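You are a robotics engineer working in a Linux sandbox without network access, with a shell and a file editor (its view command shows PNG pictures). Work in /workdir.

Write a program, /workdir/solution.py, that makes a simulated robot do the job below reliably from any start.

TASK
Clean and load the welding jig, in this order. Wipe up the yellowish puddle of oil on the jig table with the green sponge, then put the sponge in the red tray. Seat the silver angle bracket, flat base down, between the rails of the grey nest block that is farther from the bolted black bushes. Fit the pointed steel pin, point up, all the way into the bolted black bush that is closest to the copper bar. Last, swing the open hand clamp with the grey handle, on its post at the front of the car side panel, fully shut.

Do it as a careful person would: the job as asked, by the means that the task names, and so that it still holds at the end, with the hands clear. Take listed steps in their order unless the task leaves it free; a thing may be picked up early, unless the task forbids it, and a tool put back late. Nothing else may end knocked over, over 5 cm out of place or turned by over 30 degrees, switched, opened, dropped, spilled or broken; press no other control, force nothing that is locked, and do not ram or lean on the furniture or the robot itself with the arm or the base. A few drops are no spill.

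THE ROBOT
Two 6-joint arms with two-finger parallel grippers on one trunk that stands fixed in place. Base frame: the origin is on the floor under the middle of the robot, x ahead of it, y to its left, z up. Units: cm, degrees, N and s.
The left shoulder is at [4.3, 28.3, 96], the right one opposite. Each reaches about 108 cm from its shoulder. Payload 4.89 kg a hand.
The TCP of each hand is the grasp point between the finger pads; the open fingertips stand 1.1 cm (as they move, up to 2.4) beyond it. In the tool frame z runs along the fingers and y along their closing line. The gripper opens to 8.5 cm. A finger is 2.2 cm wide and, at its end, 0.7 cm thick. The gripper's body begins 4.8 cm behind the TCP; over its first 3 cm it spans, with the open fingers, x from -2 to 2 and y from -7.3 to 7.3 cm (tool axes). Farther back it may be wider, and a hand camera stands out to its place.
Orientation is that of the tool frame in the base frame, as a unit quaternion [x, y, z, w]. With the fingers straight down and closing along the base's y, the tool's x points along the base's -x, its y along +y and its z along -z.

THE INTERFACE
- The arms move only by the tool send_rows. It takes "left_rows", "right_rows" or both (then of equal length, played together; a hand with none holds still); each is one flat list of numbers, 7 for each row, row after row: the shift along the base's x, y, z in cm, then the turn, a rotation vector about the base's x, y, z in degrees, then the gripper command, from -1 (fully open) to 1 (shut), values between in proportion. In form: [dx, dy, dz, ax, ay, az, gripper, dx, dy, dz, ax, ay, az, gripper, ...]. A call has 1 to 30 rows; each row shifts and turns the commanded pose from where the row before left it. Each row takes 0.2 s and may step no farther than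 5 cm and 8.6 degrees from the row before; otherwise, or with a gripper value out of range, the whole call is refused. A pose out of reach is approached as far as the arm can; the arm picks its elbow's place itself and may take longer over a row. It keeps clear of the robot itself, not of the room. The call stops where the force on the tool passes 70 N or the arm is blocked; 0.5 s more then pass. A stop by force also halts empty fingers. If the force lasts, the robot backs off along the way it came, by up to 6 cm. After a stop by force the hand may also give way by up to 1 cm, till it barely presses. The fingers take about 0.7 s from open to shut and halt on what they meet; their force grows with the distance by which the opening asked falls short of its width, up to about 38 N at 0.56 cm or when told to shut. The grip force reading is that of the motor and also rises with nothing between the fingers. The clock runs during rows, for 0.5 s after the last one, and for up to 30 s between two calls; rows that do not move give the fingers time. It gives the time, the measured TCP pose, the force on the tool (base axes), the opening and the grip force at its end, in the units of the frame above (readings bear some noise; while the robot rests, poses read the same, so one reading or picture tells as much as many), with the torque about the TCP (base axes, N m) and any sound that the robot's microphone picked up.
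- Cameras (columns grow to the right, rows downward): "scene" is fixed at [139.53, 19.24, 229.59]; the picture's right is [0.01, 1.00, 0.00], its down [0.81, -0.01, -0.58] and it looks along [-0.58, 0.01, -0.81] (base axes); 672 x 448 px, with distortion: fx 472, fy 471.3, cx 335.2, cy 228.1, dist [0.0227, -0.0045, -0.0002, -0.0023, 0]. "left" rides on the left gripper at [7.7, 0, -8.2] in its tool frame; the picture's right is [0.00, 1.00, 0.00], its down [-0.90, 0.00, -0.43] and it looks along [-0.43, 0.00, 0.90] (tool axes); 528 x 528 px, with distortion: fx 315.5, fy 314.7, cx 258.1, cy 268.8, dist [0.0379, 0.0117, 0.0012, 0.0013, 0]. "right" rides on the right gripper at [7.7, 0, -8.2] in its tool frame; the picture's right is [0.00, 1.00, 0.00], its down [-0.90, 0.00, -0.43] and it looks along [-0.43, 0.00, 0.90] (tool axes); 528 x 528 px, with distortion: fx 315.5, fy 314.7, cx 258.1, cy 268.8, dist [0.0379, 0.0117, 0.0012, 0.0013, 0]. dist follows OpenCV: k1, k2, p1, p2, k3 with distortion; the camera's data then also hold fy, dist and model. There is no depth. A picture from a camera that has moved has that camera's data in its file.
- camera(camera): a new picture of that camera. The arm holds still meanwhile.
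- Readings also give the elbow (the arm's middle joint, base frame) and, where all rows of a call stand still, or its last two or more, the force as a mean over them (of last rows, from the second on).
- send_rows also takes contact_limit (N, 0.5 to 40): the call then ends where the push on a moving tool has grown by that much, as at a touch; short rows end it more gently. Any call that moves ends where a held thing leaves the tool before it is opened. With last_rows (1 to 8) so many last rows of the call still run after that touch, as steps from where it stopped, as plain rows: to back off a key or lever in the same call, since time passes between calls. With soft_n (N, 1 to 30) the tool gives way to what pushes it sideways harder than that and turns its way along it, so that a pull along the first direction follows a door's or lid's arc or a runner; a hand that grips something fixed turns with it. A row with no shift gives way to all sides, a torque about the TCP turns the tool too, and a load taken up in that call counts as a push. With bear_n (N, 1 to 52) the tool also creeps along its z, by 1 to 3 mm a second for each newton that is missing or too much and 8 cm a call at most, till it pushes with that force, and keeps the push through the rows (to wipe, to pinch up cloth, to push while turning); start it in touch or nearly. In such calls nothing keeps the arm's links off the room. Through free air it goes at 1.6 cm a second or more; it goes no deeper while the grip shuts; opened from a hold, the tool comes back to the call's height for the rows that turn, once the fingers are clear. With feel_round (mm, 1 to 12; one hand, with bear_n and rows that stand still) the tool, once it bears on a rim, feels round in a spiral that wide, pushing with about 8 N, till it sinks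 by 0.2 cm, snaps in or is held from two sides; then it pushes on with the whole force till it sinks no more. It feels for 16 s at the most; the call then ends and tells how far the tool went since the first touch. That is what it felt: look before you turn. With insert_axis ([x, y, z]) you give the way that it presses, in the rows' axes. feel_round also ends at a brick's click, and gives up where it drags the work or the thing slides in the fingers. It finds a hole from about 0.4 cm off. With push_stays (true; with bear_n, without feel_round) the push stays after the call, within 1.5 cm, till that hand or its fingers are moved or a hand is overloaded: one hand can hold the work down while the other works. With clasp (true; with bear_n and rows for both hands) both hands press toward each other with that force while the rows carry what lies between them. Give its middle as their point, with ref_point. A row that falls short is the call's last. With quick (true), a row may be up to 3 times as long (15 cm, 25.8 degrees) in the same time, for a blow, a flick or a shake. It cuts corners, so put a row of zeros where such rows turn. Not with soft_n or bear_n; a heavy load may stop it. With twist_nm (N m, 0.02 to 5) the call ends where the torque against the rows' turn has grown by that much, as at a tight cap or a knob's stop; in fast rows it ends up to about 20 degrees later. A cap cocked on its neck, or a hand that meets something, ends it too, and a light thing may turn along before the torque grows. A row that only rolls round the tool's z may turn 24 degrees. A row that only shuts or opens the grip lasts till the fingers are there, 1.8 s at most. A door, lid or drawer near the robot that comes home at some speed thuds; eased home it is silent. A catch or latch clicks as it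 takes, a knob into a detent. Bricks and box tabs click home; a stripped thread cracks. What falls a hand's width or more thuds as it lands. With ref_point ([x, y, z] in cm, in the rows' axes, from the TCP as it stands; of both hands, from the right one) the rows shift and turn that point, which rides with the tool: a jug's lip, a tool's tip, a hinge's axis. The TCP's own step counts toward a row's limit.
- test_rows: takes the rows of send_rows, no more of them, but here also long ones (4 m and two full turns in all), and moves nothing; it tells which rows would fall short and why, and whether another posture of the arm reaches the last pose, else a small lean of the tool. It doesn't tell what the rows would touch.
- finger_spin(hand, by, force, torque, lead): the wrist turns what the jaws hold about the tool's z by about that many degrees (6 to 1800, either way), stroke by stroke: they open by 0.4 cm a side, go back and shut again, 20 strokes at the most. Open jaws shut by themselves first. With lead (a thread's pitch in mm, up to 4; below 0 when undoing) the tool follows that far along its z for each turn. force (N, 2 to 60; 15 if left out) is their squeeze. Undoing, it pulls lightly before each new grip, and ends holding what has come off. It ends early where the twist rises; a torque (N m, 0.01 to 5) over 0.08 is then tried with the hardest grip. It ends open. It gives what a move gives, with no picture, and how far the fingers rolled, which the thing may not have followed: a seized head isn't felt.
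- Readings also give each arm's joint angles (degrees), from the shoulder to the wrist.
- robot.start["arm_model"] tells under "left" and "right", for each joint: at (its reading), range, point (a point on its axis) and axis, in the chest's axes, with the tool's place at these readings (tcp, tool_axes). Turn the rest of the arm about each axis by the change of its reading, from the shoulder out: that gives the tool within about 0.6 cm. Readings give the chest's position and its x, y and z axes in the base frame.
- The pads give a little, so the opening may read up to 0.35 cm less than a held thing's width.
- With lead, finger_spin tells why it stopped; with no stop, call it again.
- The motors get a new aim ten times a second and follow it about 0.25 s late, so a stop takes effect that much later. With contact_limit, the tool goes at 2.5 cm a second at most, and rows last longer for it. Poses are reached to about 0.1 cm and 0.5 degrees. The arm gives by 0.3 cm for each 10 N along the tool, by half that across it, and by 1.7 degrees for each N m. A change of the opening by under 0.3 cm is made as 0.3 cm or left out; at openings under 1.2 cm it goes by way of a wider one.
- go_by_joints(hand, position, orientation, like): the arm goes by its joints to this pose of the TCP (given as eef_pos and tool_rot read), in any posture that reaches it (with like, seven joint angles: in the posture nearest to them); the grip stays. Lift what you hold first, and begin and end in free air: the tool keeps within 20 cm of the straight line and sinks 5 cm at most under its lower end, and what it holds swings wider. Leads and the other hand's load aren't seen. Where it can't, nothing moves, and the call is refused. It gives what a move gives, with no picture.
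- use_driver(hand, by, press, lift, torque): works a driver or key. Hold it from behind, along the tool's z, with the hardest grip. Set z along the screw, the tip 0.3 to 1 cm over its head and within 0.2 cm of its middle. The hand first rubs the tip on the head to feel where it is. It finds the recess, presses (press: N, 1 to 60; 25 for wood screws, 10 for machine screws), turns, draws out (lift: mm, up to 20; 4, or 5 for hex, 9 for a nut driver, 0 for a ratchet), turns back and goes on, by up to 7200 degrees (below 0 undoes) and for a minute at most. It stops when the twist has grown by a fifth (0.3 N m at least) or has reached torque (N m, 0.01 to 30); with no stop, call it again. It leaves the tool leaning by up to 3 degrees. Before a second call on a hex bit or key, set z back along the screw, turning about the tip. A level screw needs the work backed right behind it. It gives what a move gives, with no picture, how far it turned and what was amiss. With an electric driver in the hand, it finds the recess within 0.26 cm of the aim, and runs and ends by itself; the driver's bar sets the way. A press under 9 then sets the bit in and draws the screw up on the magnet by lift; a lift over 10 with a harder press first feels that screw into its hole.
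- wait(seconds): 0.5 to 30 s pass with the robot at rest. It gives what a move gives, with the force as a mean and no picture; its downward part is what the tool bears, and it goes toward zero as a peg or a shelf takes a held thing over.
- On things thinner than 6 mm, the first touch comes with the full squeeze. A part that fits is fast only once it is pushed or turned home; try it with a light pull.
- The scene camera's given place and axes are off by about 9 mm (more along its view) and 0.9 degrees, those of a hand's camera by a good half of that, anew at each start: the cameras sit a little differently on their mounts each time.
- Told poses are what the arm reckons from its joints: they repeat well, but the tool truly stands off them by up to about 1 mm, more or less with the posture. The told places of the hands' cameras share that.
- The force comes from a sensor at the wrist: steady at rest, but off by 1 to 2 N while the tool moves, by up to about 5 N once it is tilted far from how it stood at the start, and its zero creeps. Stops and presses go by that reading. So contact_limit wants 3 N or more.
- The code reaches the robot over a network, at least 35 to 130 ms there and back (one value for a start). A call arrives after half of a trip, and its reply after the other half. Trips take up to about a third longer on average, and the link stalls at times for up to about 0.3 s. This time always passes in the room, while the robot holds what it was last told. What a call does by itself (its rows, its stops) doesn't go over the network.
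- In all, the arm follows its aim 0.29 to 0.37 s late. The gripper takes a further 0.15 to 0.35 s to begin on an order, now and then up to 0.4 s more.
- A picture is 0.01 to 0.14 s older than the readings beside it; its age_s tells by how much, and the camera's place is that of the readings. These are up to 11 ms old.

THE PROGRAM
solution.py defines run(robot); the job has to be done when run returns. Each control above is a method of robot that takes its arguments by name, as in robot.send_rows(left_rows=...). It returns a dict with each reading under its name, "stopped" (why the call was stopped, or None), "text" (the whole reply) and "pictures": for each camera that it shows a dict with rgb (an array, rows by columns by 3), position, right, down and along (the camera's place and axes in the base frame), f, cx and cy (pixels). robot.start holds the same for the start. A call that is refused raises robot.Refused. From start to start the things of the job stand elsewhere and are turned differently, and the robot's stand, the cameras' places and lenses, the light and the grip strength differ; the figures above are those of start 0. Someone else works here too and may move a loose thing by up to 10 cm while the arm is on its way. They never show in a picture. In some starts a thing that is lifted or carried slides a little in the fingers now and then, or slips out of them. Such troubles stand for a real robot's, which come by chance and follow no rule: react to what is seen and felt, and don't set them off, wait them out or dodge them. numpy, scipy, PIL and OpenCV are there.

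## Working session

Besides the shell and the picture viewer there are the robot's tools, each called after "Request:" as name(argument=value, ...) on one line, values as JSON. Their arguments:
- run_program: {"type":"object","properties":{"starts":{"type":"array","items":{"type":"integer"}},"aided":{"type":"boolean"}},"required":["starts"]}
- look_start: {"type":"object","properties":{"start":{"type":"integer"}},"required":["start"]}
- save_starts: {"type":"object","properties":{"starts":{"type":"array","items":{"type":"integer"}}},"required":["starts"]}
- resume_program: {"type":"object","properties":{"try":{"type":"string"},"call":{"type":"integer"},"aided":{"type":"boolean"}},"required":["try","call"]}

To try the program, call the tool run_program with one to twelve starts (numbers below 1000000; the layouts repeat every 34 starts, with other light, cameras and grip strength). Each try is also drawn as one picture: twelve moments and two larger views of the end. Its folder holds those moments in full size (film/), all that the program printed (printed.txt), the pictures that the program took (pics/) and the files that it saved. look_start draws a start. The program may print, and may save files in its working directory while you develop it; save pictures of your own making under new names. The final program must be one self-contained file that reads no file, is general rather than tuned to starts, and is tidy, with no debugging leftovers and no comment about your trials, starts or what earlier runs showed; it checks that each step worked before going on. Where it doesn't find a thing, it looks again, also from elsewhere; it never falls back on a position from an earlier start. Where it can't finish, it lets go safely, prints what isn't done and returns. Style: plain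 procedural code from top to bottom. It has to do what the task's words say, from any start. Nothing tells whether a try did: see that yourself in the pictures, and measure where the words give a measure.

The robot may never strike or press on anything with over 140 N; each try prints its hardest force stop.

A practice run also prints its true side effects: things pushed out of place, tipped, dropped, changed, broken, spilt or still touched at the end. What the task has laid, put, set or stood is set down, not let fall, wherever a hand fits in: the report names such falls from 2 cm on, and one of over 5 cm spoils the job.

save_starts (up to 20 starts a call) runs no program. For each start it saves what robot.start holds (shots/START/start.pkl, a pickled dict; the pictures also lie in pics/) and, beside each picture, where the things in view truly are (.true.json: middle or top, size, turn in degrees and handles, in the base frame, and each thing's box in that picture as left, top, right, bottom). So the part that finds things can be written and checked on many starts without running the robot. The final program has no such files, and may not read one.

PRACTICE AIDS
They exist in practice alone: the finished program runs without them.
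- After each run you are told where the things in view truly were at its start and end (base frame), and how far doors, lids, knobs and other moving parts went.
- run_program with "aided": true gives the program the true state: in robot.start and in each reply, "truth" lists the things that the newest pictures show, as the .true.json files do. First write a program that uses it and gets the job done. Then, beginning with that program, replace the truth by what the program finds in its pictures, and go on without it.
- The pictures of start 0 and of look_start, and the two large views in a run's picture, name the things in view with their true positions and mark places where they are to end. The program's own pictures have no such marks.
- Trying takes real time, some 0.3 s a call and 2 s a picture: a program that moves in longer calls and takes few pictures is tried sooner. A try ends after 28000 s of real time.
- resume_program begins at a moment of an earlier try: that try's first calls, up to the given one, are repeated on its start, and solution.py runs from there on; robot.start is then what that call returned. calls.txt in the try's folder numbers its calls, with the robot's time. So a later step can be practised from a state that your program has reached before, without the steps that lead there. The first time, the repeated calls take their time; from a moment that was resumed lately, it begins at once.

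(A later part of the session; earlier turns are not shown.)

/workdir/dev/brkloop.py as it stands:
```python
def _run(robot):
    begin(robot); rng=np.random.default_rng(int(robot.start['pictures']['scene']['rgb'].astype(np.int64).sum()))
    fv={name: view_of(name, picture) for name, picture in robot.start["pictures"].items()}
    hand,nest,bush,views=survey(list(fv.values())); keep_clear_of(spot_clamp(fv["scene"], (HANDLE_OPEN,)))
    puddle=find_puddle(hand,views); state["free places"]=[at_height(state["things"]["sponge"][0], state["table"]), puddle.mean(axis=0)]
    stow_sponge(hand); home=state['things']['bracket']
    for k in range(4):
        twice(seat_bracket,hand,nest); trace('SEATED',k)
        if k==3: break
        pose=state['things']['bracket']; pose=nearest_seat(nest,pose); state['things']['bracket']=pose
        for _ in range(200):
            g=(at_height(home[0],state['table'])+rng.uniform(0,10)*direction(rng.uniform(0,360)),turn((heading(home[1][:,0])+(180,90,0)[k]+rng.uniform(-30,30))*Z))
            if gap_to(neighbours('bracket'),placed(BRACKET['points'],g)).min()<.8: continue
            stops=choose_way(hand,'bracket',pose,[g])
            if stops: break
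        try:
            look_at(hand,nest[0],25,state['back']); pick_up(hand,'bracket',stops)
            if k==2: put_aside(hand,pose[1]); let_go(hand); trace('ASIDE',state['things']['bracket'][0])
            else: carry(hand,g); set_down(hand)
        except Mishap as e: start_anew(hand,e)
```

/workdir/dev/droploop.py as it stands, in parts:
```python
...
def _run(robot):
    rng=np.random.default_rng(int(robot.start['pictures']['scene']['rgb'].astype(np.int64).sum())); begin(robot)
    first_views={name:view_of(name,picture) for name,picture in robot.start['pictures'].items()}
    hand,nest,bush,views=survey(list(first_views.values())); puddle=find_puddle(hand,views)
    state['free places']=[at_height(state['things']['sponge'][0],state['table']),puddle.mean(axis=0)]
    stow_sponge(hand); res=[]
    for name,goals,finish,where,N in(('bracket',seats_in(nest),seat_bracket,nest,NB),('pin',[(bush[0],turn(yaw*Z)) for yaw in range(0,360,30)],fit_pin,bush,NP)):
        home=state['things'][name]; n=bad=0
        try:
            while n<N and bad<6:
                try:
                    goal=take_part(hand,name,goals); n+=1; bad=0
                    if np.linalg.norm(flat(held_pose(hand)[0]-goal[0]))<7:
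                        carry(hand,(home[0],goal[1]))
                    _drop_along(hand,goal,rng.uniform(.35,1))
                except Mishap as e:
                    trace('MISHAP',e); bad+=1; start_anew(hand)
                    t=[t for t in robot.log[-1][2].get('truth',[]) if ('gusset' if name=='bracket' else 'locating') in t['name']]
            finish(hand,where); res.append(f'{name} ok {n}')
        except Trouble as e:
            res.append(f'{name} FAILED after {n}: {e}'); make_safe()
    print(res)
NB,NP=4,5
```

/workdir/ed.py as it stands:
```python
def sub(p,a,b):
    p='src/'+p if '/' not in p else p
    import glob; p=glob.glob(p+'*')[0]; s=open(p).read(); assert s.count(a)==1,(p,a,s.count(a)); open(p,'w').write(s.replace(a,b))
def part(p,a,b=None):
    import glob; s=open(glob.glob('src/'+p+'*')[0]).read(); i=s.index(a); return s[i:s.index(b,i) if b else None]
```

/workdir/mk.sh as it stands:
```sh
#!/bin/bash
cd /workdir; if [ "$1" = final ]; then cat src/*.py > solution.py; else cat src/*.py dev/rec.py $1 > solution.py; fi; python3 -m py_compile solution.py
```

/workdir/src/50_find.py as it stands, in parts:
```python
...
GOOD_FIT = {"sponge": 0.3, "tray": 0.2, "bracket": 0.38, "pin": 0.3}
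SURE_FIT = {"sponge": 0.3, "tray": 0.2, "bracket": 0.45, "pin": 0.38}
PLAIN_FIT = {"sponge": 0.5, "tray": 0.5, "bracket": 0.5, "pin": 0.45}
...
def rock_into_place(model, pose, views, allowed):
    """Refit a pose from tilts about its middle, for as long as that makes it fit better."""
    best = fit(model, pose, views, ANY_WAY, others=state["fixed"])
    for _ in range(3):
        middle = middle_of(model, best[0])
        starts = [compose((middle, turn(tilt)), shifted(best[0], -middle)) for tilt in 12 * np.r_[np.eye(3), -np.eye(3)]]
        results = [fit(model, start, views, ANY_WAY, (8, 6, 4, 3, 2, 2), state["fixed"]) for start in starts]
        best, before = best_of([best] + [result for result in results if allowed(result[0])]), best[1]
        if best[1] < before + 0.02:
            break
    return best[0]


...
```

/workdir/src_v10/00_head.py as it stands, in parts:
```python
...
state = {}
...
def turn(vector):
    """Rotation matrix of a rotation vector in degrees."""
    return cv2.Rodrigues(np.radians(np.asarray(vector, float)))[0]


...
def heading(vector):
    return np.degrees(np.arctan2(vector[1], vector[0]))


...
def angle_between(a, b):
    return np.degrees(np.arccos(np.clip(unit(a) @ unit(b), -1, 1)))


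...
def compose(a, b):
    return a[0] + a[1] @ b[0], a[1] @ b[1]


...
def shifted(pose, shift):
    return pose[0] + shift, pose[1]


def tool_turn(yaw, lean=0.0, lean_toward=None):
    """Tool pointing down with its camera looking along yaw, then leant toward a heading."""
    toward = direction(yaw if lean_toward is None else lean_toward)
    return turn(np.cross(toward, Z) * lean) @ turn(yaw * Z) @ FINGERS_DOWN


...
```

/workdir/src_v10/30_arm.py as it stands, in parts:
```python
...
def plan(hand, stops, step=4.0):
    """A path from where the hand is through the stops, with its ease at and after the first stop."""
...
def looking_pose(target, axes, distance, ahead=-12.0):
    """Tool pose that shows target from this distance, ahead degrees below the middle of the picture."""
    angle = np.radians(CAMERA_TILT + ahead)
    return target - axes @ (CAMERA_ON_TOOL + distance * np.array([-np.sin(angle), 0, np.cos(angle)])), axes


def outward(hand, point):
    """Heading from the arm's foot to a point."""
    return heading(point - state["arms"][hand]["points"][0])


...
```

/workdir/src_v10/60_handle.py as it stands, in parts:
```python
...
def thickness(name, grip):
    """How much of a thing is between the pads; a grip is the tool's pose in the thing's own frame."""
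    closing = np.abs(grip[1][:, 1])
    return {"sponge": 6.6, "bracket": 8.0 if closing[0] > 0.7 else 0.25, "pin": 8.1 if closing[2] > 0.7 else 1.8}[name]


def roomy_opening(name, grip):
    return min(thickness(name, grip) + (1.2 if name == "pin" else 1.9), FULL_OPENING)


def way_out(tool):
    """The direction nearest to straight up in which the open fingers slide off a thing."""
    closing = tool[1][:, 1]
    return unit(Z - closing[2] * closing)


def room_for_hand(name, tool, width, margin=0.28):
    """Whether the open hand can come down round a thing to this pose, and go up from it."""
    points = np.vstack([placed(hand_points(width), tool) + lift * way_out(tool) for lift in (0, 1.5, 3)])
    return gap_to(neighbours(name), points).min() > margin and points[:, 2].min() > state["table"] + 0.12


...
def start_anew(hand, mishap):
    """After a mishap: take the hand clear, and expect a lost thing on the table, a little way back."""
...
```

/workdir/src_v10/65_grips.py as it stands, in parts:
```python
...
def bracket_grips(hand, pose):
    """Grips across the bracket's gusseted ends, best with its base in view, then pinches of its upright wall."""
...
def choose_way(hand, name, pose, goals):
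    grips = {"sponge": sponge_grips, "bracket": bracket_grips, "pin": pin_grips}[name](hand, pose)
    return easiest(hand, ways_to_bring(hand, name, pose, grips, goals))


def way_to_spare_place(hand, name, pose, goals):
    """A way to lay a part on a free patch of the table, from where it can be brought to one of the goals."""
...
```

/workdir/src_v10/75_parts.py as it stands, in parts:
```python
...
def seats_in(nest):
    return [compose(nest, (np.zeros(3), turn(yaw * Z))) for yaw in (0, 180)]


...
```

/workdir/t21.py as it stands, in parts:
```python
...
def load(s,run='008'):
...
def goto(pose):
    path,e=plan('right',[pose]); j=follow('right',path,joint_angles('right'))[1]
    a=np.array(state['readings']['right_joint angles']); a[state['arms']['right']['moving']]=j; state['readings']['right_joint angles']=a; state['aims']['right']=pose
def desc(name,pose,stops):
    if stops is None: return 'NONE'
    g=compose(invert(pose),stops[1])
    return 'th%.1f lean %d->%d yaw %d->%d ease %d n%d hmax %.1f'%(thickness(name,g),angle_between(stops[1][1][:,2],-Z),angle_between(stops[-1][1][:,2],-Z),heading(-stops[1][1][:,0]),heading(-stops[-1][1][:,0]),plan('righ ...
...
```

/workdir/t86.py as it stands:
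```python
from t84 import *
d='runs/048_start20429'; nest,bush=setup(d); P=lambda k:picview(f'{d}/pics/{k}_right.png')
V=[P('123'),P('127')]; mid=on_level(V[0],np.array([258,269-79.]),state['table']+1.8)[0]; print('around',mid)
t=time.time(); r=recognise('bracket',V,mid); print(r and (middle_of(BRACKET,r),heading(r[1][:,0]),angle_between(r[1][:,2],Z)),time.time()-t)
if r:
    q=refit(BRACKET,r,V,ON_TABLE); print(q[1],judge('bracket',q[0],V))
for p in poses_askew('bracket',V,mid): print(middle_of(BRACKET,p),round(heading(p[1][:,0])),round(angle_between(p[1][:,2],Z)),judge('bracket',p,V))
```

```bash
cd /workdir && cat src/30_arm.py; cat > t89.py <<'EOF'
from t21 import *
def trace(*w): pass
rel=pickle.load(open('askew29.pkl','rb'))
for s in (29,24,32):
    nest,bush,O,U,V,J=load(s); p=compose((nest[0],J),rel); state['things']['bracket']=p; print(s,nest[0],state['back'],p[0])
    goto(looking_pose(p[0],tool_turn(state['back']),27,-14)); t=time.time()
    for g in bracket_grips('right',p):
        tool=compose(p,g); room=room_for_hand('bracket',tool,roomy_opening('bracket',g)); z=tool[1][:,2]
        print('   th',thickness('bracket',g),'lean',round(angle_between(z,-Z)),'toward',round(heading(z)),'yaw',round(heading(-tool[1][:,0])),'room',room,'ease',round(plan('right',[shifted(tool,5*way_out(tool)),tool],8.0)[1],1))
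EOF
python3 t89.py
```

```text
# ---------------------------------------------------------------- the arms' reach

def read_arm(start, hand):
    """The six moving joints of an arm in the base frame, from the robot's own model."""
    model = start["arm_model"][hand]
    chest, axes = np.array(start["chest position"]), np.array(start["chest axes"])
    moving = [k for k, (low, high) in enumerate(model["range"]) if high > low]
    return dict(moving=moving, at=np.array(model["at"])[moving], limits=np.array(model["range"])[moving],
                points=np.array(model["point"])[moving] @ axes + chest,
                axes=np.array([unit(model["axis"][k]) for k in moving]) @ axes,
                tool=(np.array(model["tcp"]) @ axes + chest,
                      Rotation.from_matrix((np.array(model["tool_axes"]) @ axes).T).as_matrix()))


def arm_chain(hand, joints):
    """Tool pose, joint places and joint axes at these joint angles."""
    arm = state["arms"][hand]
    moved, points, axes = (np.zeros(3), np.eye(3)), [], []
    for point, axis, change in zip(arm["points"], arm["axes"], joints - arm["at"]):
        points.append(moved[0] + moved[1] @ point)
        axes.append(moved[1] @ axis)
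        rotation = turn(axis * change)
        moved = compose(moved, (point - rotation @ point, rotation))
    return compose(moved, arm["tool"]), np.array(points), np.array(axes)


def solve_arm(hand, pose, joints):
    """Joint angles near the given ones that reach pose, with the joints' places; None if there are none."""
    for _ in range(15):
        tool, points, axes = arm_chain(hand, joints)
        error = np.r_[pose[0] - tool[0], 20 * cv2.Rodrigues(pose[1] @ tool[1].T)[0].ravel()]
        if np.linalg.norm(error) < 0.1:
            return joints, points
        rates = np.c_[np.cross(axes, tool[0] - points), 20 * axes]
        step = np.degrees(np.linalg.solve(rates @ rates.T + 0.5 * np.eye(6), rates @ error))
        joints = joints + step * min(1, 20 / np.abs(step).max())
    return None


def joint_ease(hand, joints):
    """Degrees to the nearest joint limit, to the stretched elbow or to the straight wrist."""
    limits = state["arms"][hand]["limits"]
    return min((joints - limits[:, 0]).min(), (limits[:, 1] - joints).min(), joints[2] - 12,
               abs(wrap(joints[4], 180)) - 10)


def gap_to(obstacles, points):
    """Distance (a lower bound) from each point to the nearest of the placed models."""
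    gaps = np.full(len(points), 99.0)
    for model, (place, axes) in obstacles:
        local = (points - place) @ axes
        for faces in model["hulls"]:
            gaps = np.minimum(gaps, (local @ faces[:, :3].T + faces[:, 3]).max(axis=1))
    return gaps


def arm_balls(pose, joint_places):
    """Centres and radii of balls round the forearm, the wrist and the camera; the last four are the fingers."""
    forearm = np.linspace(joint_places[2], joint_places[3], 5)
    centres = np.vstack([forearm, joint_places[4:], placed(HAND_BALLS[:, :3], pose)])
    return centres, np.r_[np.full(7, 6.0), HAND_BALLS[:, 3]]


def room_gap(balls, other_arm):
    """Least distance from an arm to the table, the posts, the car panel and the other arm."""
    centres, radii = balls
    to_room = np.minimum(centres[:, 2] - state["table"], gap_to(state["room"], centres)) - radii
    to_arm = np.linalg.norm(centres[:, None] - other_arm[0], axis=2) - radii[:, None] - other_arm[1]
    return min(to_room[:-4].min(), to_arm.min() - 2, centres[:7, 2].min() - state["table"] - LEAST_WRIST_HEIGHT)


def between(start, goal, step=4.0, other_way=False):
    """Poses along the straight line to goal, with the tool's lean and its spin blended separately."""
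    leans, spins = [], []
    for _, axes in (start, goal):
        lean = swing(-Z, axes[:, 2])
        leans.append(turn_vector(lean))
        spins.append(heading((lean.T @ axes @ FINGERS_DOWN)[:, 0]))
    spin = wrap(spins[1] - spins[0])
    spin -= 360 * np.sign(spin) * other_way
    count = int(max(np.linalg.norm(goal[0] - start[0]) / step,
                    (abs(spin) + np.linalg.norm(leans[1] - leans[0])) / 7.5)) + 1
    return [(start[0] + (goal[0] - start[0]) * share,
             turn(leans[0] + (leans[1] - leans[0]) * share) @ turn((spins[0] + spin * share) * Z) @ FINGERS_DOWN)
            for share in np.arange(1, count + 1) / count]


def follow(hand, poses, joints):
    """The arm's least ease along these poses (below zero: it cannot go there) and its last joint angles."""
    other = "left" if hand == "right" else "right"
    ease, other_arm = 99.0, arm_balls(*arm_chain(other, joint_angles(other))[:2])
    for pose in poses:
        solved = solve_arm(hand, pose, joints)
        if solved is None:
            return -99.0, joints
        joints = solved[0]
        here = min(joint_ease(hand, joints), 8 * room_gap(arm_balls(pose, solved[1]), other_arm))
        ease = min(ease, here)
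        if here < -5:
            break
    return ease, joints


def plan(hand, stops, step=4.0):
    """A path from where the hand is through the stops, with its ease at and after the first stop."""
    pose, joints, path, least = state["aims"][hand], joint_angles(hand), [], 99.0
    for number, stop in enumerate(stops):
        for other_way in (False, True):
            leg = between(pose, stop, step, other_way)
            ease, reached = follow(hand, leg, joints)
            if ease > -5 or angle_between(pose[1][:, 0], stop[1][:, 0]) < 5:
                break
        if number == 0 and ease > -5:
            ease = follow(hand, [stop], reached)[0]
        pose, joints, path, least = stop, reached, path + leg, min(least, ease)
        if least < 0:
            break
    return path, least


def rows_along(hand, path):
    rows = []
    for before, after in zip([state["aims"][hand]] + path, path):
        rows += [*(after[0] - before[0]), *turn_vector(after[1] @ before[1].T), state["grips"][hand]]
    return {hand + "_rows": [float(value) for value in rows]}


def robot_allows(hand, path):
    """Ask the robot whether the arm keeps clear of its own body along a path."""
    picks = np.unique(np.linspace(0, len(path) - 1, 30).round().astype(int))
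    try:
        return "fall short" not in state["robot"].test_rows(**rows_along(hand, [path[k] for k in picks]))["text"]
    except state["robot"].Refused:
        return False


def easiest(hand, options, enough=15):
    """Of several lists of stops, in order of liking, the first that is easy for the arm, else the easiest."""
    harder = []
    for stops in options:
        path, ease = plan(hand, stops, 8.0)
        if ease >= enough and robot_allows(hand, path):
            return stops
        if 0 < ease < enough:
            harder.append((ease, stops, path))
    for _, stops, path in sorted(harder, key=lambda option: -option[0]):
        if robot_allows(hand, path):
            return stops
    return None


# ---------------------------------------------------------------- moving

def note(reply):
    state["readings"].update(reply)
    return reply


def tool_pose(hand):
    readings = state["readings"]
    return np.array(readings[hand + "_eef_pos"]), Rotation.from_quat(readings[hand + "_tool_rot"]).as_matrix()


def held_pose(hand):
    return compose(tool_pose(hand), state["grasp"])


def joint_angles(hand):
    return np.array(state["readings"][hand + "_joint angles"])[state["arms"][hand]["moving"]]


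def opening(hand):
    return state["readings"][hand + "_gripper_width"]


def send(hand, path, **options):
    """Play a list of poses; returns why the hand stopped on the way, or None."""
    for first in range(0, len(path), 30):
        part, start = path[first:first + 30], state["aims"][hand]
        reply = note(state["robot"].send_rows(**rows_along(hand, part), **options))
        stopped = reply["stopped"] or ("out of reach" if "out of reach" in reply["text"] else None)
        measured, state["aims"][hand] = tool_pose(hand), part[-1]
        if stopped and "row's line" in stopped and np.allclose(start[1], part[-1][1], atol=1e-3):
            line = unit(part[-1][0] - start[0])
            state["aims"][hand] = shifted(start, line * (line @ (measured[0] - start[0])))
        elif stopped or "bear_n" in options or "soft_n" in options:
            state["aims"][hand] = measured
        if stopped and "left the tool" in stopped:
            raise Mishap(f"the {state['held'] or 'touched thing'} slipped out of the fingers")
        if stopped:
            return stopped
    return None


def move(hand, goal, step=3.0, **options):
    """A short straight move; returns why the hand stopped on the way, or None."""
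    return send(hand, between(state["aims"][hand], goal, step), **options)


def travel(hand, *stops, step=4.0):
    """A free move through the stops, which has to be within reach and has to arrive."""
    path, ease = plan(hand, stops, step)
    if ease < -5:
        raise Trouble("a place is out of the arm's reach")
    stopped = send(hand, path)
    if stopped:
        raise Trouble(f"the {hand} hand did not arrive: {stopped}")


def set_opening(hand, width):
    state["grips"][hand] = float(np.clip(1 - 2 * width / FULL_OPENING, -1, 1))
    send(hand, [state["aims"][hand]])


def view_of(name, picture):
    view = make_view(name, picture)
    if name in state["arms"]:
        cover_gripper(view, tool_pose(name), opening(name))
        if state["held"] == "sponge":
            cover(view, placed(SPONGE["corners"], held_pose(name)), 15)
    return view


def look(name):
    """A new picture, with the parts that the gripper hides marked."""
    return view_of(name, state["robot"].camera(camera=name)["pictures"][name])


def looking_pose(target, axes, distance, ahead=-12.0):
    """Tool pose that shows target from this distance, ahead degrees below the middle of the picture."""
    angle = np.radians(CAMERA_TILT + ahead)
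    return target - axes @ (CAMERA_ON_TOOL + distance * np.array([-np.sin(angle), 0, np.cos(angle)])), axes


def outward(hand, point):
    """Heading from the arm's foot to a point."""
    return heading(point - state["arms"][hand]["points"][0])


def rise(hand, height):
    here = state["aims"][hand]
    if here[0][2] < height - 0.1:
        move(hand, (at_height(here[0], height), here[1]))


def look_at(hand, target, distance, yaw, lean=0, ahead=-12.0):
    """Take a picture of target from the reachable pose that is nearest to this yaw and lean."""
    rise(hand, state["table"] + CRUISING_HEIGHT - 2)
    changes, options = itertools.product((0, 15, 30, 45), (0, 25, -25, 50, -50)), []
    for more, twist in sorted(changes, key=lambda change: change[0] + abs(change[1])):
        pose = looking_pose(target, tool_turn(yaw + twist, lean + more, outward(hand, target)), distance, ahead)
        options.append([(at_height(pose[0], max(pose[0][2], state["table"] + CRUISING_HEIGHT)), pose[1])])
    stops = easiest(hand, options, 8)
    if stops is None:
        raise Trouble("no reachable place to look from")
    travel(hand, *stops)
    return look(hand)
29 [64.37 27.64 73.88] 45.00662545775386 [68.76 24.78 75.65]
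   th 8.0 lean 17 toward -36 yaw 119 room True ease -99.0
   th 8.0 lean 32 toward -48 yaw 116 room False ease -99.0
   th 8.0 lean 7 toward 24 yaw 120 room True ease -99.0
   th 8.0 lean 46 toward -53 yaw -67 room False ease -99.0
   th 8.0 lean 32 toward -48 yaw -64 room False ease -99.0
   th 8.0 lean 61 toward -55 yaw -72 room False ease -99.0
   th 8.0 lean 46 toward -53 yaw 113 room False ease -99.0
   th 8.0 lean 17 toward -36 yaw -61 room True ease -99.0
   th 8.0 lean 61 toward -55 yaw 108 room False ease -99.0
   th 8.0 lean 7 toward 24 yaw -60 room True ease -99.0
   th 0.25 lean 32 toward -48 yaw 31 room False ease -99.0
   th 0.25 lean 32 toward -48 yaw -149 room False ease -99.0
   th 0.25 lean 31 toward -77 yaw 23 room False ease -99.0
   th 0.25 lean 38 toward -23 yaw -141 room True ease -99.0
   th 0.25 lean 38 toward -23 yaw 39 room True ease -99.0
   th 0.25 lean 31 toward -77 yaw -157 room False ease -99.0
   th 0.25 lean 36 toward -99 yaw 16 room False ease -99.0
   th 0.25 lean 46 toward -8 yaw -133 room True ease -99.0
   th 0.25 lean 46 toward -8 yaw 47 room True ease -99.0
   th 0.25 lean 36 toward -99 yaw -164 room False ease -99.0
   th 8.0 lean 16 toward 94 yaw 122 room True ease -99.0
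   th 8.0 lean 76 toward -58 yaw -86 room False ease -99.0
   th 8.0 lean 76 toward -58 yaw 94 room False ease -99.0
   th 8.0 lean 16 toward 94 yaw -58 room True ease -99.0
   th 8.0 lean 30 toward 108 yaw 125 room True ease -99.0
   th 8.0 lean 91 toward -60 yaw -156 room False ease -99.0
   th 8.0 lean 91 toward -60 yaw 24 room False ease -99.0
   th 8.0 lean 30 toward 108 yaw -55 room True ease -99.0
   th 8.0 lean 54 toward 115 yaw 130 room True ease -99.0
   th 8.0 lean 116 toward -63 yaw 135 room False ease -99.0
   th 8.0 lean 116 toward -63 yaw -45 room False ease -99.0
   th 8.0 lean 54 toward 115 yaw -50 room True ease -99.0
24 [60.73 31.23 74.  ] 45.02007982161362 [65.12 28.37 75.77]
   th 8.0 lean 17 toward -36 yaw 119 room True ease -99.0
   th 8.0 lean 32 toward -48 yaw 116 room False ease -99.0
   th 8.0 lean 7 toward 24 yaw 121 room True ease -99.0
   th 8.0 lean 46 toward -53 yaw -67 room False ease -99.0
   th 8.0 lean 32 toward -48 yaw -64 room False ease -99.0
   th 8.0 lean 61 toward -55 yaw -72 room False ease -99.0
   th 8.0 lean 46 toward -53 yaw 113 room False ease -99.0
   th 8.0 lean 17 toward -36 yaw -61 room True ease -99.0
   th 8.0 lean 61 toward -55 yaw 108 room False ease -99.0
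   th 8.0 lean 7 toward 24 yaw -59 room True ease -99.0
   th 0.25 lean 32 toward -48 yaw 31 room False ease -99.0
   th 0.25 lean 32 toward -48 yaw -149 room False ease -99.0
   th 0.25 lean 31 toward -77 yaw 23 room False ease -99.0
   th 0.25 lean 38 toward -23 yaw -141 room True ease -99.0
   th 0.25 lean 38 toward -23 yaw 39 room True ease -99.0
   th 0.25 lean 31 toward -77 yaw -157 room False ease -99.0
   th 0.25 lean 36 toward -99 yaw 16 room False ease -99.0
   th 0.25 lean 46 toward -8 yaw -133 room True ease -99.0
   th 0.25 lean 46 toward -8 yaw 47 room True ease -99.0
   th 0.25 lean 36 toward -99 yaw -164 room False ease -99.0
   th 8.0 lean 16 toward 94 yaw 122 room True ease -99.0
   th 8.0 lean 76 toward -58 yaw -86 room False ease -99.0
   th 8.0 lean 76 toward -58 yaw 94 room False ease -99.0
   th 8.0 lean 16 toward 94 yaw -58 room True ease -99.0
   th 8.0 lean 30 toward 108 yaw 125 room True ease -99.0
   th 8.0 lean 91 toward -59 yaw -156 room False ease -99.0
   th 8.0 lean 91 toward -59 yaw 24 room False ease -99.0
   th 8.0 lean 30 toward 108 yaw -55 room True ease -99.0
   th 8.0 lean 54 toward 116 yaw 130 room True ease -99.0
   th 8.0 lean 116 toward -63 yaw 135 room False ease -99.0
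   th 8.0 lean 116 toward -63 yaw -45 room False ease -99.0
   th 8.0 lean 54 toward 116 yaw -50 room True ease -99.0
32 [67.79 24.01 73.89] 45.09046175197189 [72.19 21.15 75.66]
   th 8.0 lean 17 toward -36 yaw 119 room True ease -99.0
   th 8.0 lean 32 toward -48 yaw 116 room False ease -99.0
   th 8.0 lean 7 toward 24 yaw 121 room True ease -99.0
   th 8.0 lean 46 toward -52 yaw -67 room False ease -99.0
   th 8.0 lean 32 toward -48 yaw -64 room False ease -99.0
   th 8.0 lean 61 toward -55 yaw -72 room False ease -99.0
   th 8.0 lean 46 toward -52 yaw 113 room False ease -99.0
   th 8.0 lean 17 toward -36 yaw -61 room True ease -99.0
   th 8.0 lean 61 toward -55 yaw 108 room False ease -99.0
   th 8.0 lean 7 toward 24 yaw -59 room True ease -99.0
   th 0.25 lean 32 toward -48 yaw 31 room False ease -99.0
   th 0.25 lean 32 toward -48 yaw -149 room False ease -99.0
   th 0.25 lean 31 toward -77 yaw 23 room False ease -99.0
   th 0.25 lean 38 toward -23 yaw -141 room True ease -99.0
   th 0.25 lean 38 toward -23 yaw 39 room True ease -99.0
   th 0.25 lean 31 toward -77 yaw -157 room False ease -99.0
   th 0.25 lean 36 toward -99 yaw 16 room False ease -99.0
   th 0.25 lean 46 toward -8 yaw -133 room True ease -99.0
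   th 0.25 lean 46 toward -8 yaw 47 room True ease -99.0
   th 0.25 lean 36 toward -99 yaw -164 room False ease -99.0
   th 8.0 lean 16 toward 95 yaw 122 room True ease -99.0
   th 8.0 lean 76 toward -58 yaw -85 room False ease -99.0
   th 8.0 lean 76 toward -58 yaw 95 room False ease -99.0
   th 8.0 lean 16 toward 95 yaw -58 room True ease -99.0
   th 8.0 lean 30 toward 108 yaw 125 room True ease -99.0
   th 8.0 lean 91 toward -59 yaw -156 room False ease -99.0
   th 8.0 lean 91 toward -59 yaw 24 room False ease -99.0
   th 8.0 lean 30 toward 108 yaw -55 room True ease -99.0
   th 8.0 lean 54 toward 116 yaw 130 room True ease -99.0
   th 8.0 lean 116 toward -63 yaw 135 room False ease -99.0
   th 8.0 lean 116 toward -63 yaw -45 room False ease -99.0
   th 8.0 lean 54 toward 116 yaw -50 room True ease -99.0
```

```bash
cd /workdir && cat > t89.py <<'EOF'
from t21 import *
def trace(*w): pass
rel=pickle.load(open('askew29.pkl','rb'))
def golook(t):
    for lean in (0,15,30,45):
        pose=looking_pose(t,tool_turn(state['back'],lean,outward('right',t)),27,-14)
        if plan('right',[pose])[1]>8: goto(pose); return lean
if __name__=='__main__':
  for s in (29,24,32):
    nest,bush,O,U,V,J=load(s); p=compose((nest[0],J),rel); state['things']['bracket']=p; print(s,nest[0],state['back'],p[0])
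    print('look lean',golook(p[0])); t=time.time()
    for g in bracket_grips('right',p):
        tool=compose(p,g); room=room_for_hand('bracket',tool,roomy_opening('bracket',g)); z=tool[1][:,2]
        if room: print('   th',thickness('bracket',g),'lean',round(angle_between(z,-Z)),'toward',round(heading(z)),'yaw',round(heading(-tool[1][:,0])),'room',room,'ease',round(plan('right',[shifted(tool,5*way_out(tool)),tool],8.0)[1],1))
    w=choose_way('right','bracket',p,seats_in(nest)); print(s,'direct',desc('bracket',p,w))
    if w is None:
        w=way_to_spare_place('right','bracket',p,seats_in(nest)); print(s,'spare',desc('bracket',p,w),round(time.time()-t,1))
EOF
python3 t89.py; cat src/40_survey.py | tail -75
```

```text
29 [64.37 27.64 73.88] 45.00662545775386 [68.76 24.78 75.65]
look lean 15
   th 8.0 lean 17 toward -36 yaw 119 room True ease 5.2
   th 8.0 lean 7 toward 24 yaw 120 room True ease 20.1
   th 8.0 lean 17 toward -36 yaw -61 room True ease 5.3
   th 8.0 lean 7 toward 24 yaw -60 room True ease 20.2
   th 0.25 lean 38 toward -23 yaw -141 room True ease 8.2
   th 0.25 lean 38 toward -23 yaw 39 room True ease 12.4
   th 0.25 lean 46 toward -8 yaw -133 room True ease -0.9
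   th 0.25 lean 46 toward -8 yaw 47 room True ease 34.4
   th 8.0 lean 16 toward 94 yaw 122 room True ease 28.0
   th 8.0 lean 16 toward 94 yaw -58 room True ease 28.1
   th 8.0 lean 30 toward 108 yaw 125 room True ease 32.3
   th 8.0 lean 30 toward 108 yaw -55 room True ease 32.4
   th 8.0 lean 54 toward 115 yaw 130 room True ease 21.8
   th 8.0 lean 54 toward 115 yaw -50 room True ease 25.6
29 direct th8.0 lean 7->29 yaw 120->45 ease 19 n18 hmax 2.6
24 [60.73 31.23 74.  ] 45.02007982161362 [65.12 28.37 75.77]
look lean 15
   th 8.0 lean 17 toward -36 yaw 119 room True ease -2.8
   th 8.0 lean 7 toward 24 yaw 121 room True ease 17.7
   th 8.0 lean 17 toward -36 yaw -61 room True ease -1.0
   th 8.0 lean 7 toward 24 yaw -59 room True ease 17.7
   th 0.25 lean 38 toward -23 yaw -141 room True ease 4.3
   th 0.25 lean 38 toward -23 yaw 39 room True ease 4.5
   th 0.25 lean 46 toward -8 yaw -133 room True ease 3.1
   th 0.25 lean 46 toward -8 yaw 47 room True ease 29.3
   th 8.0 lean 16 toward 94 yaw 122 room True ease 27.5
   th 8.0 lean 16 toward 94 yaw -58 room True ease 27.5
   th 8.0 lean 30 toward 108 yaw 125 room True ease 33.0
   th 8.0 lean 30 toward 108 yaw -55 room True ease 33.0
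   th 8.0 lean 54 toward 116 yaw 130 room True ease 21.7
   th 8.0 lean 54 toward 116 yaw -50 room True ease 25.8
24 direct th8.0 lean 7->29 yaw 120->44 ease 16 n18 hmax 2.6
32 [67.79 24.01 73.89] 45.09046175197189 [72.19 21.15 75.66]
look lean 15
   th 8.0 lean 17 toward -36 yaw 119 room True ease 11.0
   th 8.0 lean 7 toward 24 yaw 121 room True ease 22.0
   th 8.0 lean 17 toward -36 yaw -61 room True ease 11.0
   th 8.0 lean 7 toward 24 yaw -59 room True ease 22.0
   th 0.25 lean 38 toward -23 yaw -141 room True ease 4.1
   th 0.25 lean 38 toward -23 yaw 39 room True ease 12.4
   th 0.25 lean 46 toward -8 yaw -133 room True ease -2.9
   th 0.25 lean 46 toward -8 yaw 47 room True ease 38.7
   th 8.0 lean 16 toward 95 yaw 122 room True ease 28.2
   th 8.0 lean 16 toward 95 yaw -58 room True ease 28.2
   th 8.0 lean 30 toward 108 yaw 125 room True ease 31.2
   th 8.0 lean 30 toward 108 yaw -55 room True ease 31.2
   th 8.0 lean 54 toward 116 yaw 130 room True ease 21.7
   th 8.0 lean 54 toward 116 yaw -50 room True ease 25.6
32 direct th8.0 lean 7->29 yaw 120->45 ease 21 n18 hmax 2.6
    return None


def find_bushes(views, middle):
    """The black bushes that are bolted to the table, found among the dark patches."""
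    places, bushes = [], []
    for view in views:
        dark = cv2.distanceTransform(cv2.morphologyEx(colour_mask(view, "black"), cv2.MORPH_CLOSE, np.ones((3, 3))),
                                     cv2.DIST_L2, 5)
        for pixel in np.argwhere((dark > 5) & (dark == cv2.dilate(dark, np.ones((15, 15))))):
            place = on_level(view, pixel[::-1], state["table"] + 2)[0]
            distance = np.linalg.norm(place - view["told"][0])
            if distance < 75 and -35 < (place - middle) @ direction(state["back"]) < 12 \
                    and 1.3 < dark[tuple(pixel)] * distance / view["focal"][0] < 3.0 \
                    and all(np.linalg.norm(place - other) > 2.5 for other in places):
                places.append(place)
    for place in places:
        near = sorted([view for view in views if in_sight(view, place)[0]],
                      key=lambda view: np.linalg.norm(place - view["told"][0]))[:3]
        guesses = [(at_height(place, state["table"]), turn(yaw * Z)) for yaw in range(0, 180, 15)]
        pose, score = search(BUSH, guesses, near, grid(0.25, 2, 2, 0), 0.25, ON_TABLE, keep=3)[0]
        if score > 0.45 and all(np.linalg.norm(pose[0] - other[0]) > 3 for other in bushes):
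            bushes.append(pose)
    return bushes


def survey(first_views):
    """Find the fixed parts of the jig and calibrate the camera of the hand that works on the table."""
    sponge, tray = first_look(first_views)
    state["table"] = (sponge[2] + tray[2]) / 2 - 2
    hand = min(state["arms"], key=lambda name: np.linalg.norm(state["arms"][name]["points"][0] - sponge))
    back, along = away_from_robot(sponge, tray), unit(flat(sponge - tray))
    views = overview(hand, [(sponge + tray) / 2, sponge + 8 * along], back)
    dots = find_nests(views)
    for place in (sponge - 10 * along, sponge + 22 * along, tray):
        if dots is None:
            views += overview(hand, [place], back)
            dots = find_nests(views)
    if dots is None:
        raise Trouble("the two nest blocks were not found")

    state["table"] = np.mean(dots, axis=0)[2] - NEST_HEIGHT
    back = away_from_robot(*dots)
    dots.sort(key=lambda dot: np.linalg.norm(dot - state["arms"][hand]["points"][0]))
    state["room"] = [(BACK_OF_JIG, (at_height(dots[0], state["table"]), turn((back - 90) * Z)))]
    close = [look_at(hand, dots[k], distance, back + twist, lean, ahead) for k, distance, twist, lean, ahead in (
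        (1, 24, 0, 25, -20), (1, 23, -80, 0, -10), (0, 24, -150, 20, 0), (0, 22, 0, 35, -5), (0, 24, 60, 0, -22))]
    dots, count, error = calibrate(hand, views + close, dots)
    trace("calibration", state["mounts"][hand], dots.ravel(), count, error)
    if count < 6 or error > 0.1:
        raise Trouble("the hand camera could not be calibrated")
    state["back"] = away_from_robot(*dots)
    nests = [fit_nest(dot, close)[0] for dot in dots]

    views += close
    middle, along = dots.mean(axis=0), unit(dots[1] - dots[0])
    for place in (middle, dots[1] + 16 * along, dots[0] - 16 * along, dots[1] + 30 * along):
        views.append(look_at(hand, at_height(place, state["table"]), 36, state["back"], 10))
        copper, bushes = find_copper(views), find_bushes(views, middle)
        if copper is not None and len(bushes) >= 2:
            break
    if copper is None or not bushes:
        raise Trouble("the copper bar or the bushes were not found")
    bushes.sort(key=lambda bush: np.linalg.norm(bush[0] - copper[0]))
    nests.sort(key=lambda nest: -min(np.linalg.norm(nest[0] - bush[0]) for bush in bushes))
    state["fixed"] = [(COPPER, copper)] + [(NEST, nest) for nest in nests] + [(BUSH, bush) for bush in bushes]
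    state["strip"] = [at_height(middle - 20 * direction(state["back"]) + shift * along, state["table"])
                      for shift in (-32, 0, 28)]
    state["front"] = at_height(middle + 11 * direction(state["back"]), state["table"] + 46)
    state["things"] = {"sponge": (sponge, np.eye(3)), "tray": (tray, np.eye(3))}
    for name in MODELS:
        found = recognise(name, views[:2])
        if found:
            state["things"][name] = found
    return hand, nests[0], bushes[0], views[:2]
```

```bash
cd /workdir && grep -h "recognise bracket" runs/04*/out.txt runs/036*/out.txt 2>/dev/null | awk '{$1="";print}' | grep -v "poses_standing" | sort -k4,4 -k5,5n | cut -c1-120 | tail -70
```

```text
 recognise bracket poses_askew 222 0.55 [72.05 15.15 74.45] 35
 recognise bracket poses_askew 242 0.61 [69.75 21.56 76.24] 7
 recognise bracket poses_askew 263 0.59 [69.29 20.29 76.38] 6
 recognise bracket poses_askew 269 0.62 [69.15 20.12 76.54] 9
 recognise bracket poses_askew 271 0.66 [68.04 24.19 75.72] 10
 recognise bracket poses_askew 274 0.6 [68.24 23.09 76.4 ] 18
 recognise bracket poses_askew 276 0.63 [69.81 21.57 76.24] 7
 recognise bracket poses_askew 279 0.68 [67.86 24.07 75.79] 1
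 recognise bracket poses_askew 280 0.65 [57.5 27.55 76.13] 17
 recognise bracket poses_askew 280 0.65 [57.5 27.55 76.13] 17
 recognise bracket poses_askew 298 0.63 [68.16 23.23 76.3 ] 18
 recognise bracket poses_askew 301 0.72 [60.6 30.94 76.15] 6
 recognise bracket poses_askew 324 0.69 [57.33 27.69 76.19] 16
 recognise bracket poses_askew 324 0.69 [57.34 27.7 76.16] 16
 recognise bracket poses_askew 325 0.69 [57.34 27.7 76.15] 16
 recognise bracket poses_askew 345 0.71 [ 59.92 -36.08 75.79] 1
 recognise bracket poses_askew 345 0.71 [ 59.92 -36.08 75.79] 1
 recognise bracket poses_askew 345 0.71 [ 59.92 -36.08 75.79] 1
 recognise bracket poses_askew 345 0.72 [60.61 30.96 76.25] 17
```

```bash
cd /workdir && grep -h "recognise bracket poses_standing" runs/04*/out.txt 2>/dev/null | sed 's/.*poses_standing//' | awk '{print $1,$2}' | sort -n | awk '{printf "%s/%s ", $1,$2}'; echo; cat lg.sh sm2.sh; cat dev/rec.py
```

```text
132/0.48 135/0.44 137/0.44 149/0.47 149/0.47 157/0.48 157/0.48 165/0.47 167/0.49 177/0.52 177/0.52 177/0.52 178/0.52 180/0.52 181/0.52 181/0.53 181/0.53 184/0.52 184/0.53 184/0.53 185/0.52 185/0.53 186/0.53 187/0.53 187/0.53 187/0.53 188/0.5 188/0.5 188/0.51 188/0.51 189/0.5 192/0.54 192/0.54 192/0.54 193/0.55 194/0.55 194/0.55 194/0.55 197/0.54 199/0.55 200/0.55 201/0.55 202/0.55 202/0.55 202/0.55 202/0.55 203/0.55 203/0.56 207/0.56 208/0.56 208/0.56 209/0.57 210/0.57 211/0.54 211/0.54 212/0.54 212/0.54 212/0.58 212/0.58 213/0.54 213/0.57 214/0.59 218/0.56 220/0.59 220/0.59 220/0.59 221/0.55 224/0.56 224/0.57 225/0.56 228/0.59 229/0.59 229/0.6 230/0.6 239/0.61 239/0.61 241/0.61 248/0.58 249/0.58 249/0.58 258/0.6 263/0.6 263/0.6 265/0.6 265/0.6 265/0.61 265/0.61 273/0.61 273/0.61 273/0.61 317/0.56 329/0.56 329/0.56 339/0.6 340/0.6 343/0.58 343/0.59 346/0.59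 349/0.59 355/0.62 360/0.6 366/0.65 366/0.65 389/0.64 412/0.64 414/0.64 414/0.65 414/0.65 414/0.66 418/0.64 419/0.6 419/0.65 432/0.66 432/0.68 432/0.68 440/0.7 440/0.7 442/0.68 442/0.68 443/0.67 460/0.67 467/0.69 472/0.69 476/0.71 479/0.7 484/0.69 510/0.67 528/0.71 704/0.76 
#!/bin/bash
# lg.sh run start : compact log
grep -v -E "calibration|bush \[|spot clamp|patches|lined up|^\[2[0-9]\] recognise|clamp|swing|swung|heard: click|stops so far" runs/$1_start$2/out.txt | sed 's/  */ /g; s/; the commanded pose.*//; s/stopped in row/row/; s/array//g' | cut -c1-140
#!/bin/bash
for d in runs/$1_start*; do echo -n "${d#runs/}"; awk '/FAULT /{printf " <%s %s>",$3,$4} /way (sponge|bracket|pin)/{printf " [%s%s %d w%s]",substr($3,1,1),($4=="True"?"":"*"),$6,$11} /gripped/{printf " g%s",$NF} /down (bracket|pin)/{printf " %s",$4} /felt/{printf " felt"} /] drag /{printf " DRAG"} /STOP/{printf " STOP"} /\] oil/{printf " oil%s",$3} /seated|fitted/{printf " chk%s",$3}' $d/out.txt; echo; done

import pickle as _pk, time as _tm, traceback as _tb
np.set_printoptions(precision=2,suppress=True,linewidth=170)
_run=run; _out=[]
def trace(*w): _out.append('[%d] '%(len(state['robot'].log)-1)+' '.join(str(np.round(x,2)) if isinstance(x,(float,np.floating)) else str(x) for x in w))
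class _Rec:
    def __init__(s,robot): s._r=robot; s.start=robot.start; s.Refused=robot.Refused; s.log=[('start',{},s._strip(robot.start))]; s.tr={}
    def _strip(s,r): return {**r,'pictures':{k:{a:b for a,b in p.items() if a!='rgb'} for k,p in r.get('pictures',{}).items()}} if isinstance(r,dict) else r
    def __getattr__(s,n):
        def f(**k):
            r=getattr(s._r,n)(**k); s.log.append((n,k,s._strip(r)))
            if n!='test_rows' and r.get('stopped') and 'as much as was asked' not in r['stopped'] and 'it sank' not in r['stopped']: trace('STOP:',r['stopped'])
            for l in r.get('text','').splitlines():
                if n!='test_rows' and not l.startswith(('left_','right_','chest','clock','right joints','left joints','taken','stopped')): trace('TEXT:',l)
                if n=='test_rows' and 'short' in l: trace('test:',l[:130])
            for t in r.get('truth',[]):
                if 'centre' in t and 'clamp' not in t['name']:
                    c=np.array(t['centre']); o=s.tr.get(t['name'])
                    if o is not None and np.linalg.norm(c-o)>.5 and not (state.get('held') and state['held'] in t['name']): trace('TRUTH moved',t['name'],o,c,t.get('yaw'),t.get('tilt'))
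                    s.tr[t['name']]=c
                    if n=='camera' and not state.get('held') and ('gusset' in t['name'] or 'locating' in t['name']) and (s.tr.get('c'+t['name']) is None or np.linalg.norm(c-s.tr['c'+t['name']])>.3): s.tr['c'+t['name']]=c; trace('TRUTH seen',t['name'],c,t.get('yaw'),t.get('tilt'))
                    if n=='camera' and state.get('held') and state['held'] in t['name']:
                        h=k['camera']; P=held_pose(h); T=tool_pose(h)
                        trace('   truth held',(c-middle_of(MODELS[state['held']],P))@T[1],'yaw',t.get('yaw'),'tilt',t.get('tilt'),'est yaw',round(heading(P[1][:,0]),1),'tilt',round(angle_between(P[1][:,2],Z),1))
            return r
        return f
def run(robot):
    r=_Rec(robot); t=_tm.process_time(); end='ok'
    try: _run(r)
    except Exception as e: _out.append(_tb.format_exc()); end='EXC '+repr(e)
    _pk.dump(r.log,open('log.pkl','wb')); open('out.txt','w').write('\n'.join(_out)+'\n')
    _pk.dump({k:v for k,v in state.items() if k not in('robot','readings','fixed','room')}|{'fixedposes':[p for m,p in state['fixed']]},open('state.pkl','wb'))
    print(end,'cpu',round(_tm.process_time()-t),'MB',__import__('resource').getrusage(0).ru_maxrss//1024)
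```

```bash
cd /workdir && cat > e2.py <<'EOF'
from ed import *
sub('50','SURE_FIT = {"sponge": 0.3, "tray": 0.2, "bracket": 0.45, "pin": 0.38}','SURE_FIT = {"sponge": 0.3, "tray": 0.2, "bracket": 0.49, "pin": 0.38}')
sub('50','''        starts = [compose((middle, turn(tilt)), shifted(best[0], -middle)) for tilt in 12 * np.r_[np.eye(3), -np.eye(3)]]
''','''        starts = [compose((middle, turn(12 * axis)), shifted(best[0], -middle)) for axis in (X, Y, Z, -X, -Y, -Z)]
''')
sub('dev/droploop.py','start_anew(hand)','start_anew(hand,e)')
sub('dev/droploop.py','NB,NP=4,5','NB,NP=5,2')
sub('dev/droploop.py','rng.uniform(.35,1))','rng.uniform(.6,1) if name=="bracket" else rng.uniform(.35,1))')
EOF
python3 e2.py && python3 t86.py | head -6 && ./mk.sh dev/droploop.py
```

```text
around [64.98 23.81 72.88]
    recognise bracket poses_fallen 41 0.41 [73.74 29.77 73.58] 90
    recognise bracket poses_askew 50 0.45 [71.54 28.59 76.11] 90
    recognise bracket poses_askew 267 0.59 [68.02 25.28 77.43] 32
(array([68.02, 25.28, 77.43]), np.float64(30.607351830602873), np.float64(31.79148224103073)) 39.31663656234741
0.5797093014719937 (np.float64(0.5883556695917505), np.float64(381.27174680956176))
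```

Request:
run_program(starts=[165,160,171,168], aided=true)

```text
start 165: the program ran to its end; ended at 503 s after 291 calls; force stops 0; side effects: pad was laid on the spill, not wiped over it; picture: runs/049_start165/film.png
truly, at the start (base frame, cm): scouring sponge middle [60.8, -5.6, 72.6]; shim tray middle [36.0, 33.2, 72.5], turned -45.0 degrees; gusset bracket middle [71.4, 5.0, 72.8], turned -45.0 degrees; left bracket nest top [64.3, 27.6, 74.0], turned -45.0 degrees; locating pin middle [79.9, -6.3, 75.0], turned -45.0 degrees; left pin bush top [102.5, -13.4, 71.0], turned -45.0 degrees; front middle hand clamp middle [52.3, 55.2, 125.0], turned to 75.0 degrees (shut 0.0, open 75.0)
truly, at the end (base frame, cm): scouring sponge middle [36.1, 33.4, 73.0]; shim tray middle [36.0, 33.2, 72.5], turned -45.0 degrees; gusset bracket middle [64.4, 27.6, 75.8], turned -45.0 degrees; left bracket nest top [64.3, 27.6, 74.0], turned -45.0 degrees; locating pin middle [102.6, -13.4, 75.0], turned 88.0 degrees; left pin bush top [102.5, -13.4, 71.0], turned -45.0 degrees; front middle hand clamp middle [52.3, 55.2, 125.0], turned to 75.0 degrees (shut 0.0, open 75.0)
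truly, parts that move: front middle hand clamp turns from 0 (shut) to 75 (open) degrees: 75 at the start, 75 to 75 on the way, 75 at the end
Beginning anew: dropped.
Beginning anew: dropped.
Beginning anew: dropped.
Beginning anew: dropped.
Beginning anew: dropped.
Beginning anew: dropped.
Beginning anew: dropped.
['bracket ok 5', 'pin ok 2']
ok cpu 200 MB 244

start 160: the program ran to its end; ended at 656 s after 386 calls; force stops 0; side effects: pad was laid on the spill, not wiped over it; picture: runs/049_start160/film.png
truly, at the start (base frame, cm): scouring sponge middle [57.3, -2.1, 72.6]; shim tray middle [32.5, 36.8, 72.5], turned -45.0 degrees; gusset bracket middle [67.9, 8.5, 72.8], turned -45.0 degrees; left bracket nest top [60.8, 31.1, 74.0], turned -45.0 degrees; locating pin middle [76.4, -2.8, 75.0], turned -45.0 degrees; left pin bush top [99.0, -9.9, 71.0], turned -45.0 degrees; front middle hand clamp middle [48.8, 58.7, 125.0], turned to 75.0 degrees (shut 0.0, open 75.0)
truly, at the end (base frame, cm): scouring sponge middle [32.4, 37.1, 73.0]; shim tray middle [32.5, 36.8, 72.5], turned -45.0 degrees; gusset bracket middle [60.8, 31.1, 75.8], turned -45.0 degrees; left bracket nest top [60.8, 31.1, 74.0], turned -45.0 degrees; locating pin middle [99.1, -9.9, 75.0], turned 50.0 degrees; left pin bush top [99.0, -9.9, 71.0], turned -45.0 degrees; front middle hand clamp middle [48.8, 58.7, 125.0], turned to 75.0 degrees (shut 0.0, open 75.0); shim middle [124.8, -40.0, 71.1], turned -20.0 degrees
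truly, parts that move: front middle hand clamp turns from 0 (shut) to 75 (open) degrees: 75 at the start, 75 to 75 on the way, 75 at the end
Beginning anew: the bracket slipped out of the fingers.
Beginning anew: dropped.
Beginning anew: the bracket slipped out of the fingers.
Beginning anew: dropped.
Beginning anew: dropped.
Beginning anew: the bracket slipped out of the fingers.
Beginning anew: dropped.
Beginning anew: dropped.
['bracket ok 5', 'pin ok 2']
ok cpu 220 MB 243

start 171: the program ran to its end; ended at 702 s after 534 calls; force stops 0; side effects: pad was laid on the spill, not wiped over it; picture: runs/049_start171/film.png
truly, at the start (base frame, cm): scouring sponge middle [53.7, -12.7, 72.6]; shim tray middle [29.0, 26.2, 72.5], turned -45.0 degrees; gusset bracket middle [64.3, -2.1, 72.8], turned -45.0 degrees; left bracket nest top [57.3, 20.5, 74.0], turned -45.0 degrees; locating pin middle [72.8, -13.4, 75.0], turned -45.0 degrees; left pin bush top [95.5, -20.5, 71.0], turned -45.0 degrees; front middle hand clamp middle [45.2, 48.1, 125.0], turned to 75.0 degrees (shut 0.0, open 75.0)
truly, at the end (base frame, cm): scouring sponge middle [29.0, 26.3, 73.0]; shim tray middle [29.0, 26.2, 72.5], turned -45.0 degrees; gusset bracket middle [57.3, 20.5, 75.8], turned -45.0 degrees; left bracket nest top [57.3, 20.5, 74.0], turned -45.0 degrees; locating pin middle [95.5, -20.5, 75.0], turned -24.0 degrees; left pin bush top [95.5, -20.5, 71.0], turned -45.0 degrees; front middle hand clamp middle [45.2, 48.1, 125.0], turned to 75.0 degrees (shut 0.0, open 75.0); shim middle [121.3, -50.6, 71.1], turned -20.0 degrees
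truly, parts that move: front middle hand clamp turns from 0 (shut) to 75 (open) degrees: 75 at the start, 75 to 75 on the way, 75 at the end
Beginning anew: the bracket has been moved.
Beginning anew: dropped.
Beginning anew: dropped.
Beginning anew: dropped.
Beginning anew: dropped.
Beginning anew: dropped.
Beginning anew: dropped.
Beginning anew: dropped.
['bracket ok 5', 'pin ok 2']
ok cpu 154 MB 248

start 168: the program ran to its end; ended at 510 s after 274 calls; force stops 0; side effects: pad was laid on the spill, not wiped over it; picture: runs/049_start168/film.png
truly, at the start (base frame, cm): scouring sponge middle [64.4, -9.2, 72.6]; shim tray middle [39.6, 29.7, 72.5], turned -45.0 degrees; gusset bracket middle [75.0, 1.4, 72.8], turned -45.0 degrees; left bracket nest top [67.9, 24.1, 74.0], turned -45.0 degrees; locating pin middle [83.4, -9.9, 75.0], turned -45.0 degrees; left pin bush top [106.1, -16.9, 71.0], turned -45.0 degrees; front middle hand clamp middle [55.8, 51.6, 125.0], turned to 75.0 degrees (shut 0.0, open 75.0)
truly, at the end (base frame, cm): scouring sponge middle [39.7, 29.7, 73.0]; shim tray middle [39.6, 29.7, 72.5], turned -45.0 degrees; gusset bracket middle [74.0, 17.2, 75.6], turned -21.0 degrees; left bracket nest top [67.9, 24.1, 74.0], turned -45.0 degrees; locating pin middle [106.1, -16.9, 75.0], turned 125.0 degrees; left pin bush top [106.1, -16.9, 71.0], turned -45.0 degrees; front middle hand clamp middle [55.8, 51.6, 125.0], turned to 75.0 degrees (shut 0.0, open 75.0)
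truly, parts that move: front middle hand clamp turns from 0 (shut) to 75 (open) degrees: 75 at the start, 75 to 75 on the way, 75 at the end
Beginning anew: dropped.
Beginning anew: dropped.
Beginning anew: dropped.
['bracket FAILED after 1: there is no room to take the bracket', 'pin ok 2']
ok cpu 238 MB 270
```

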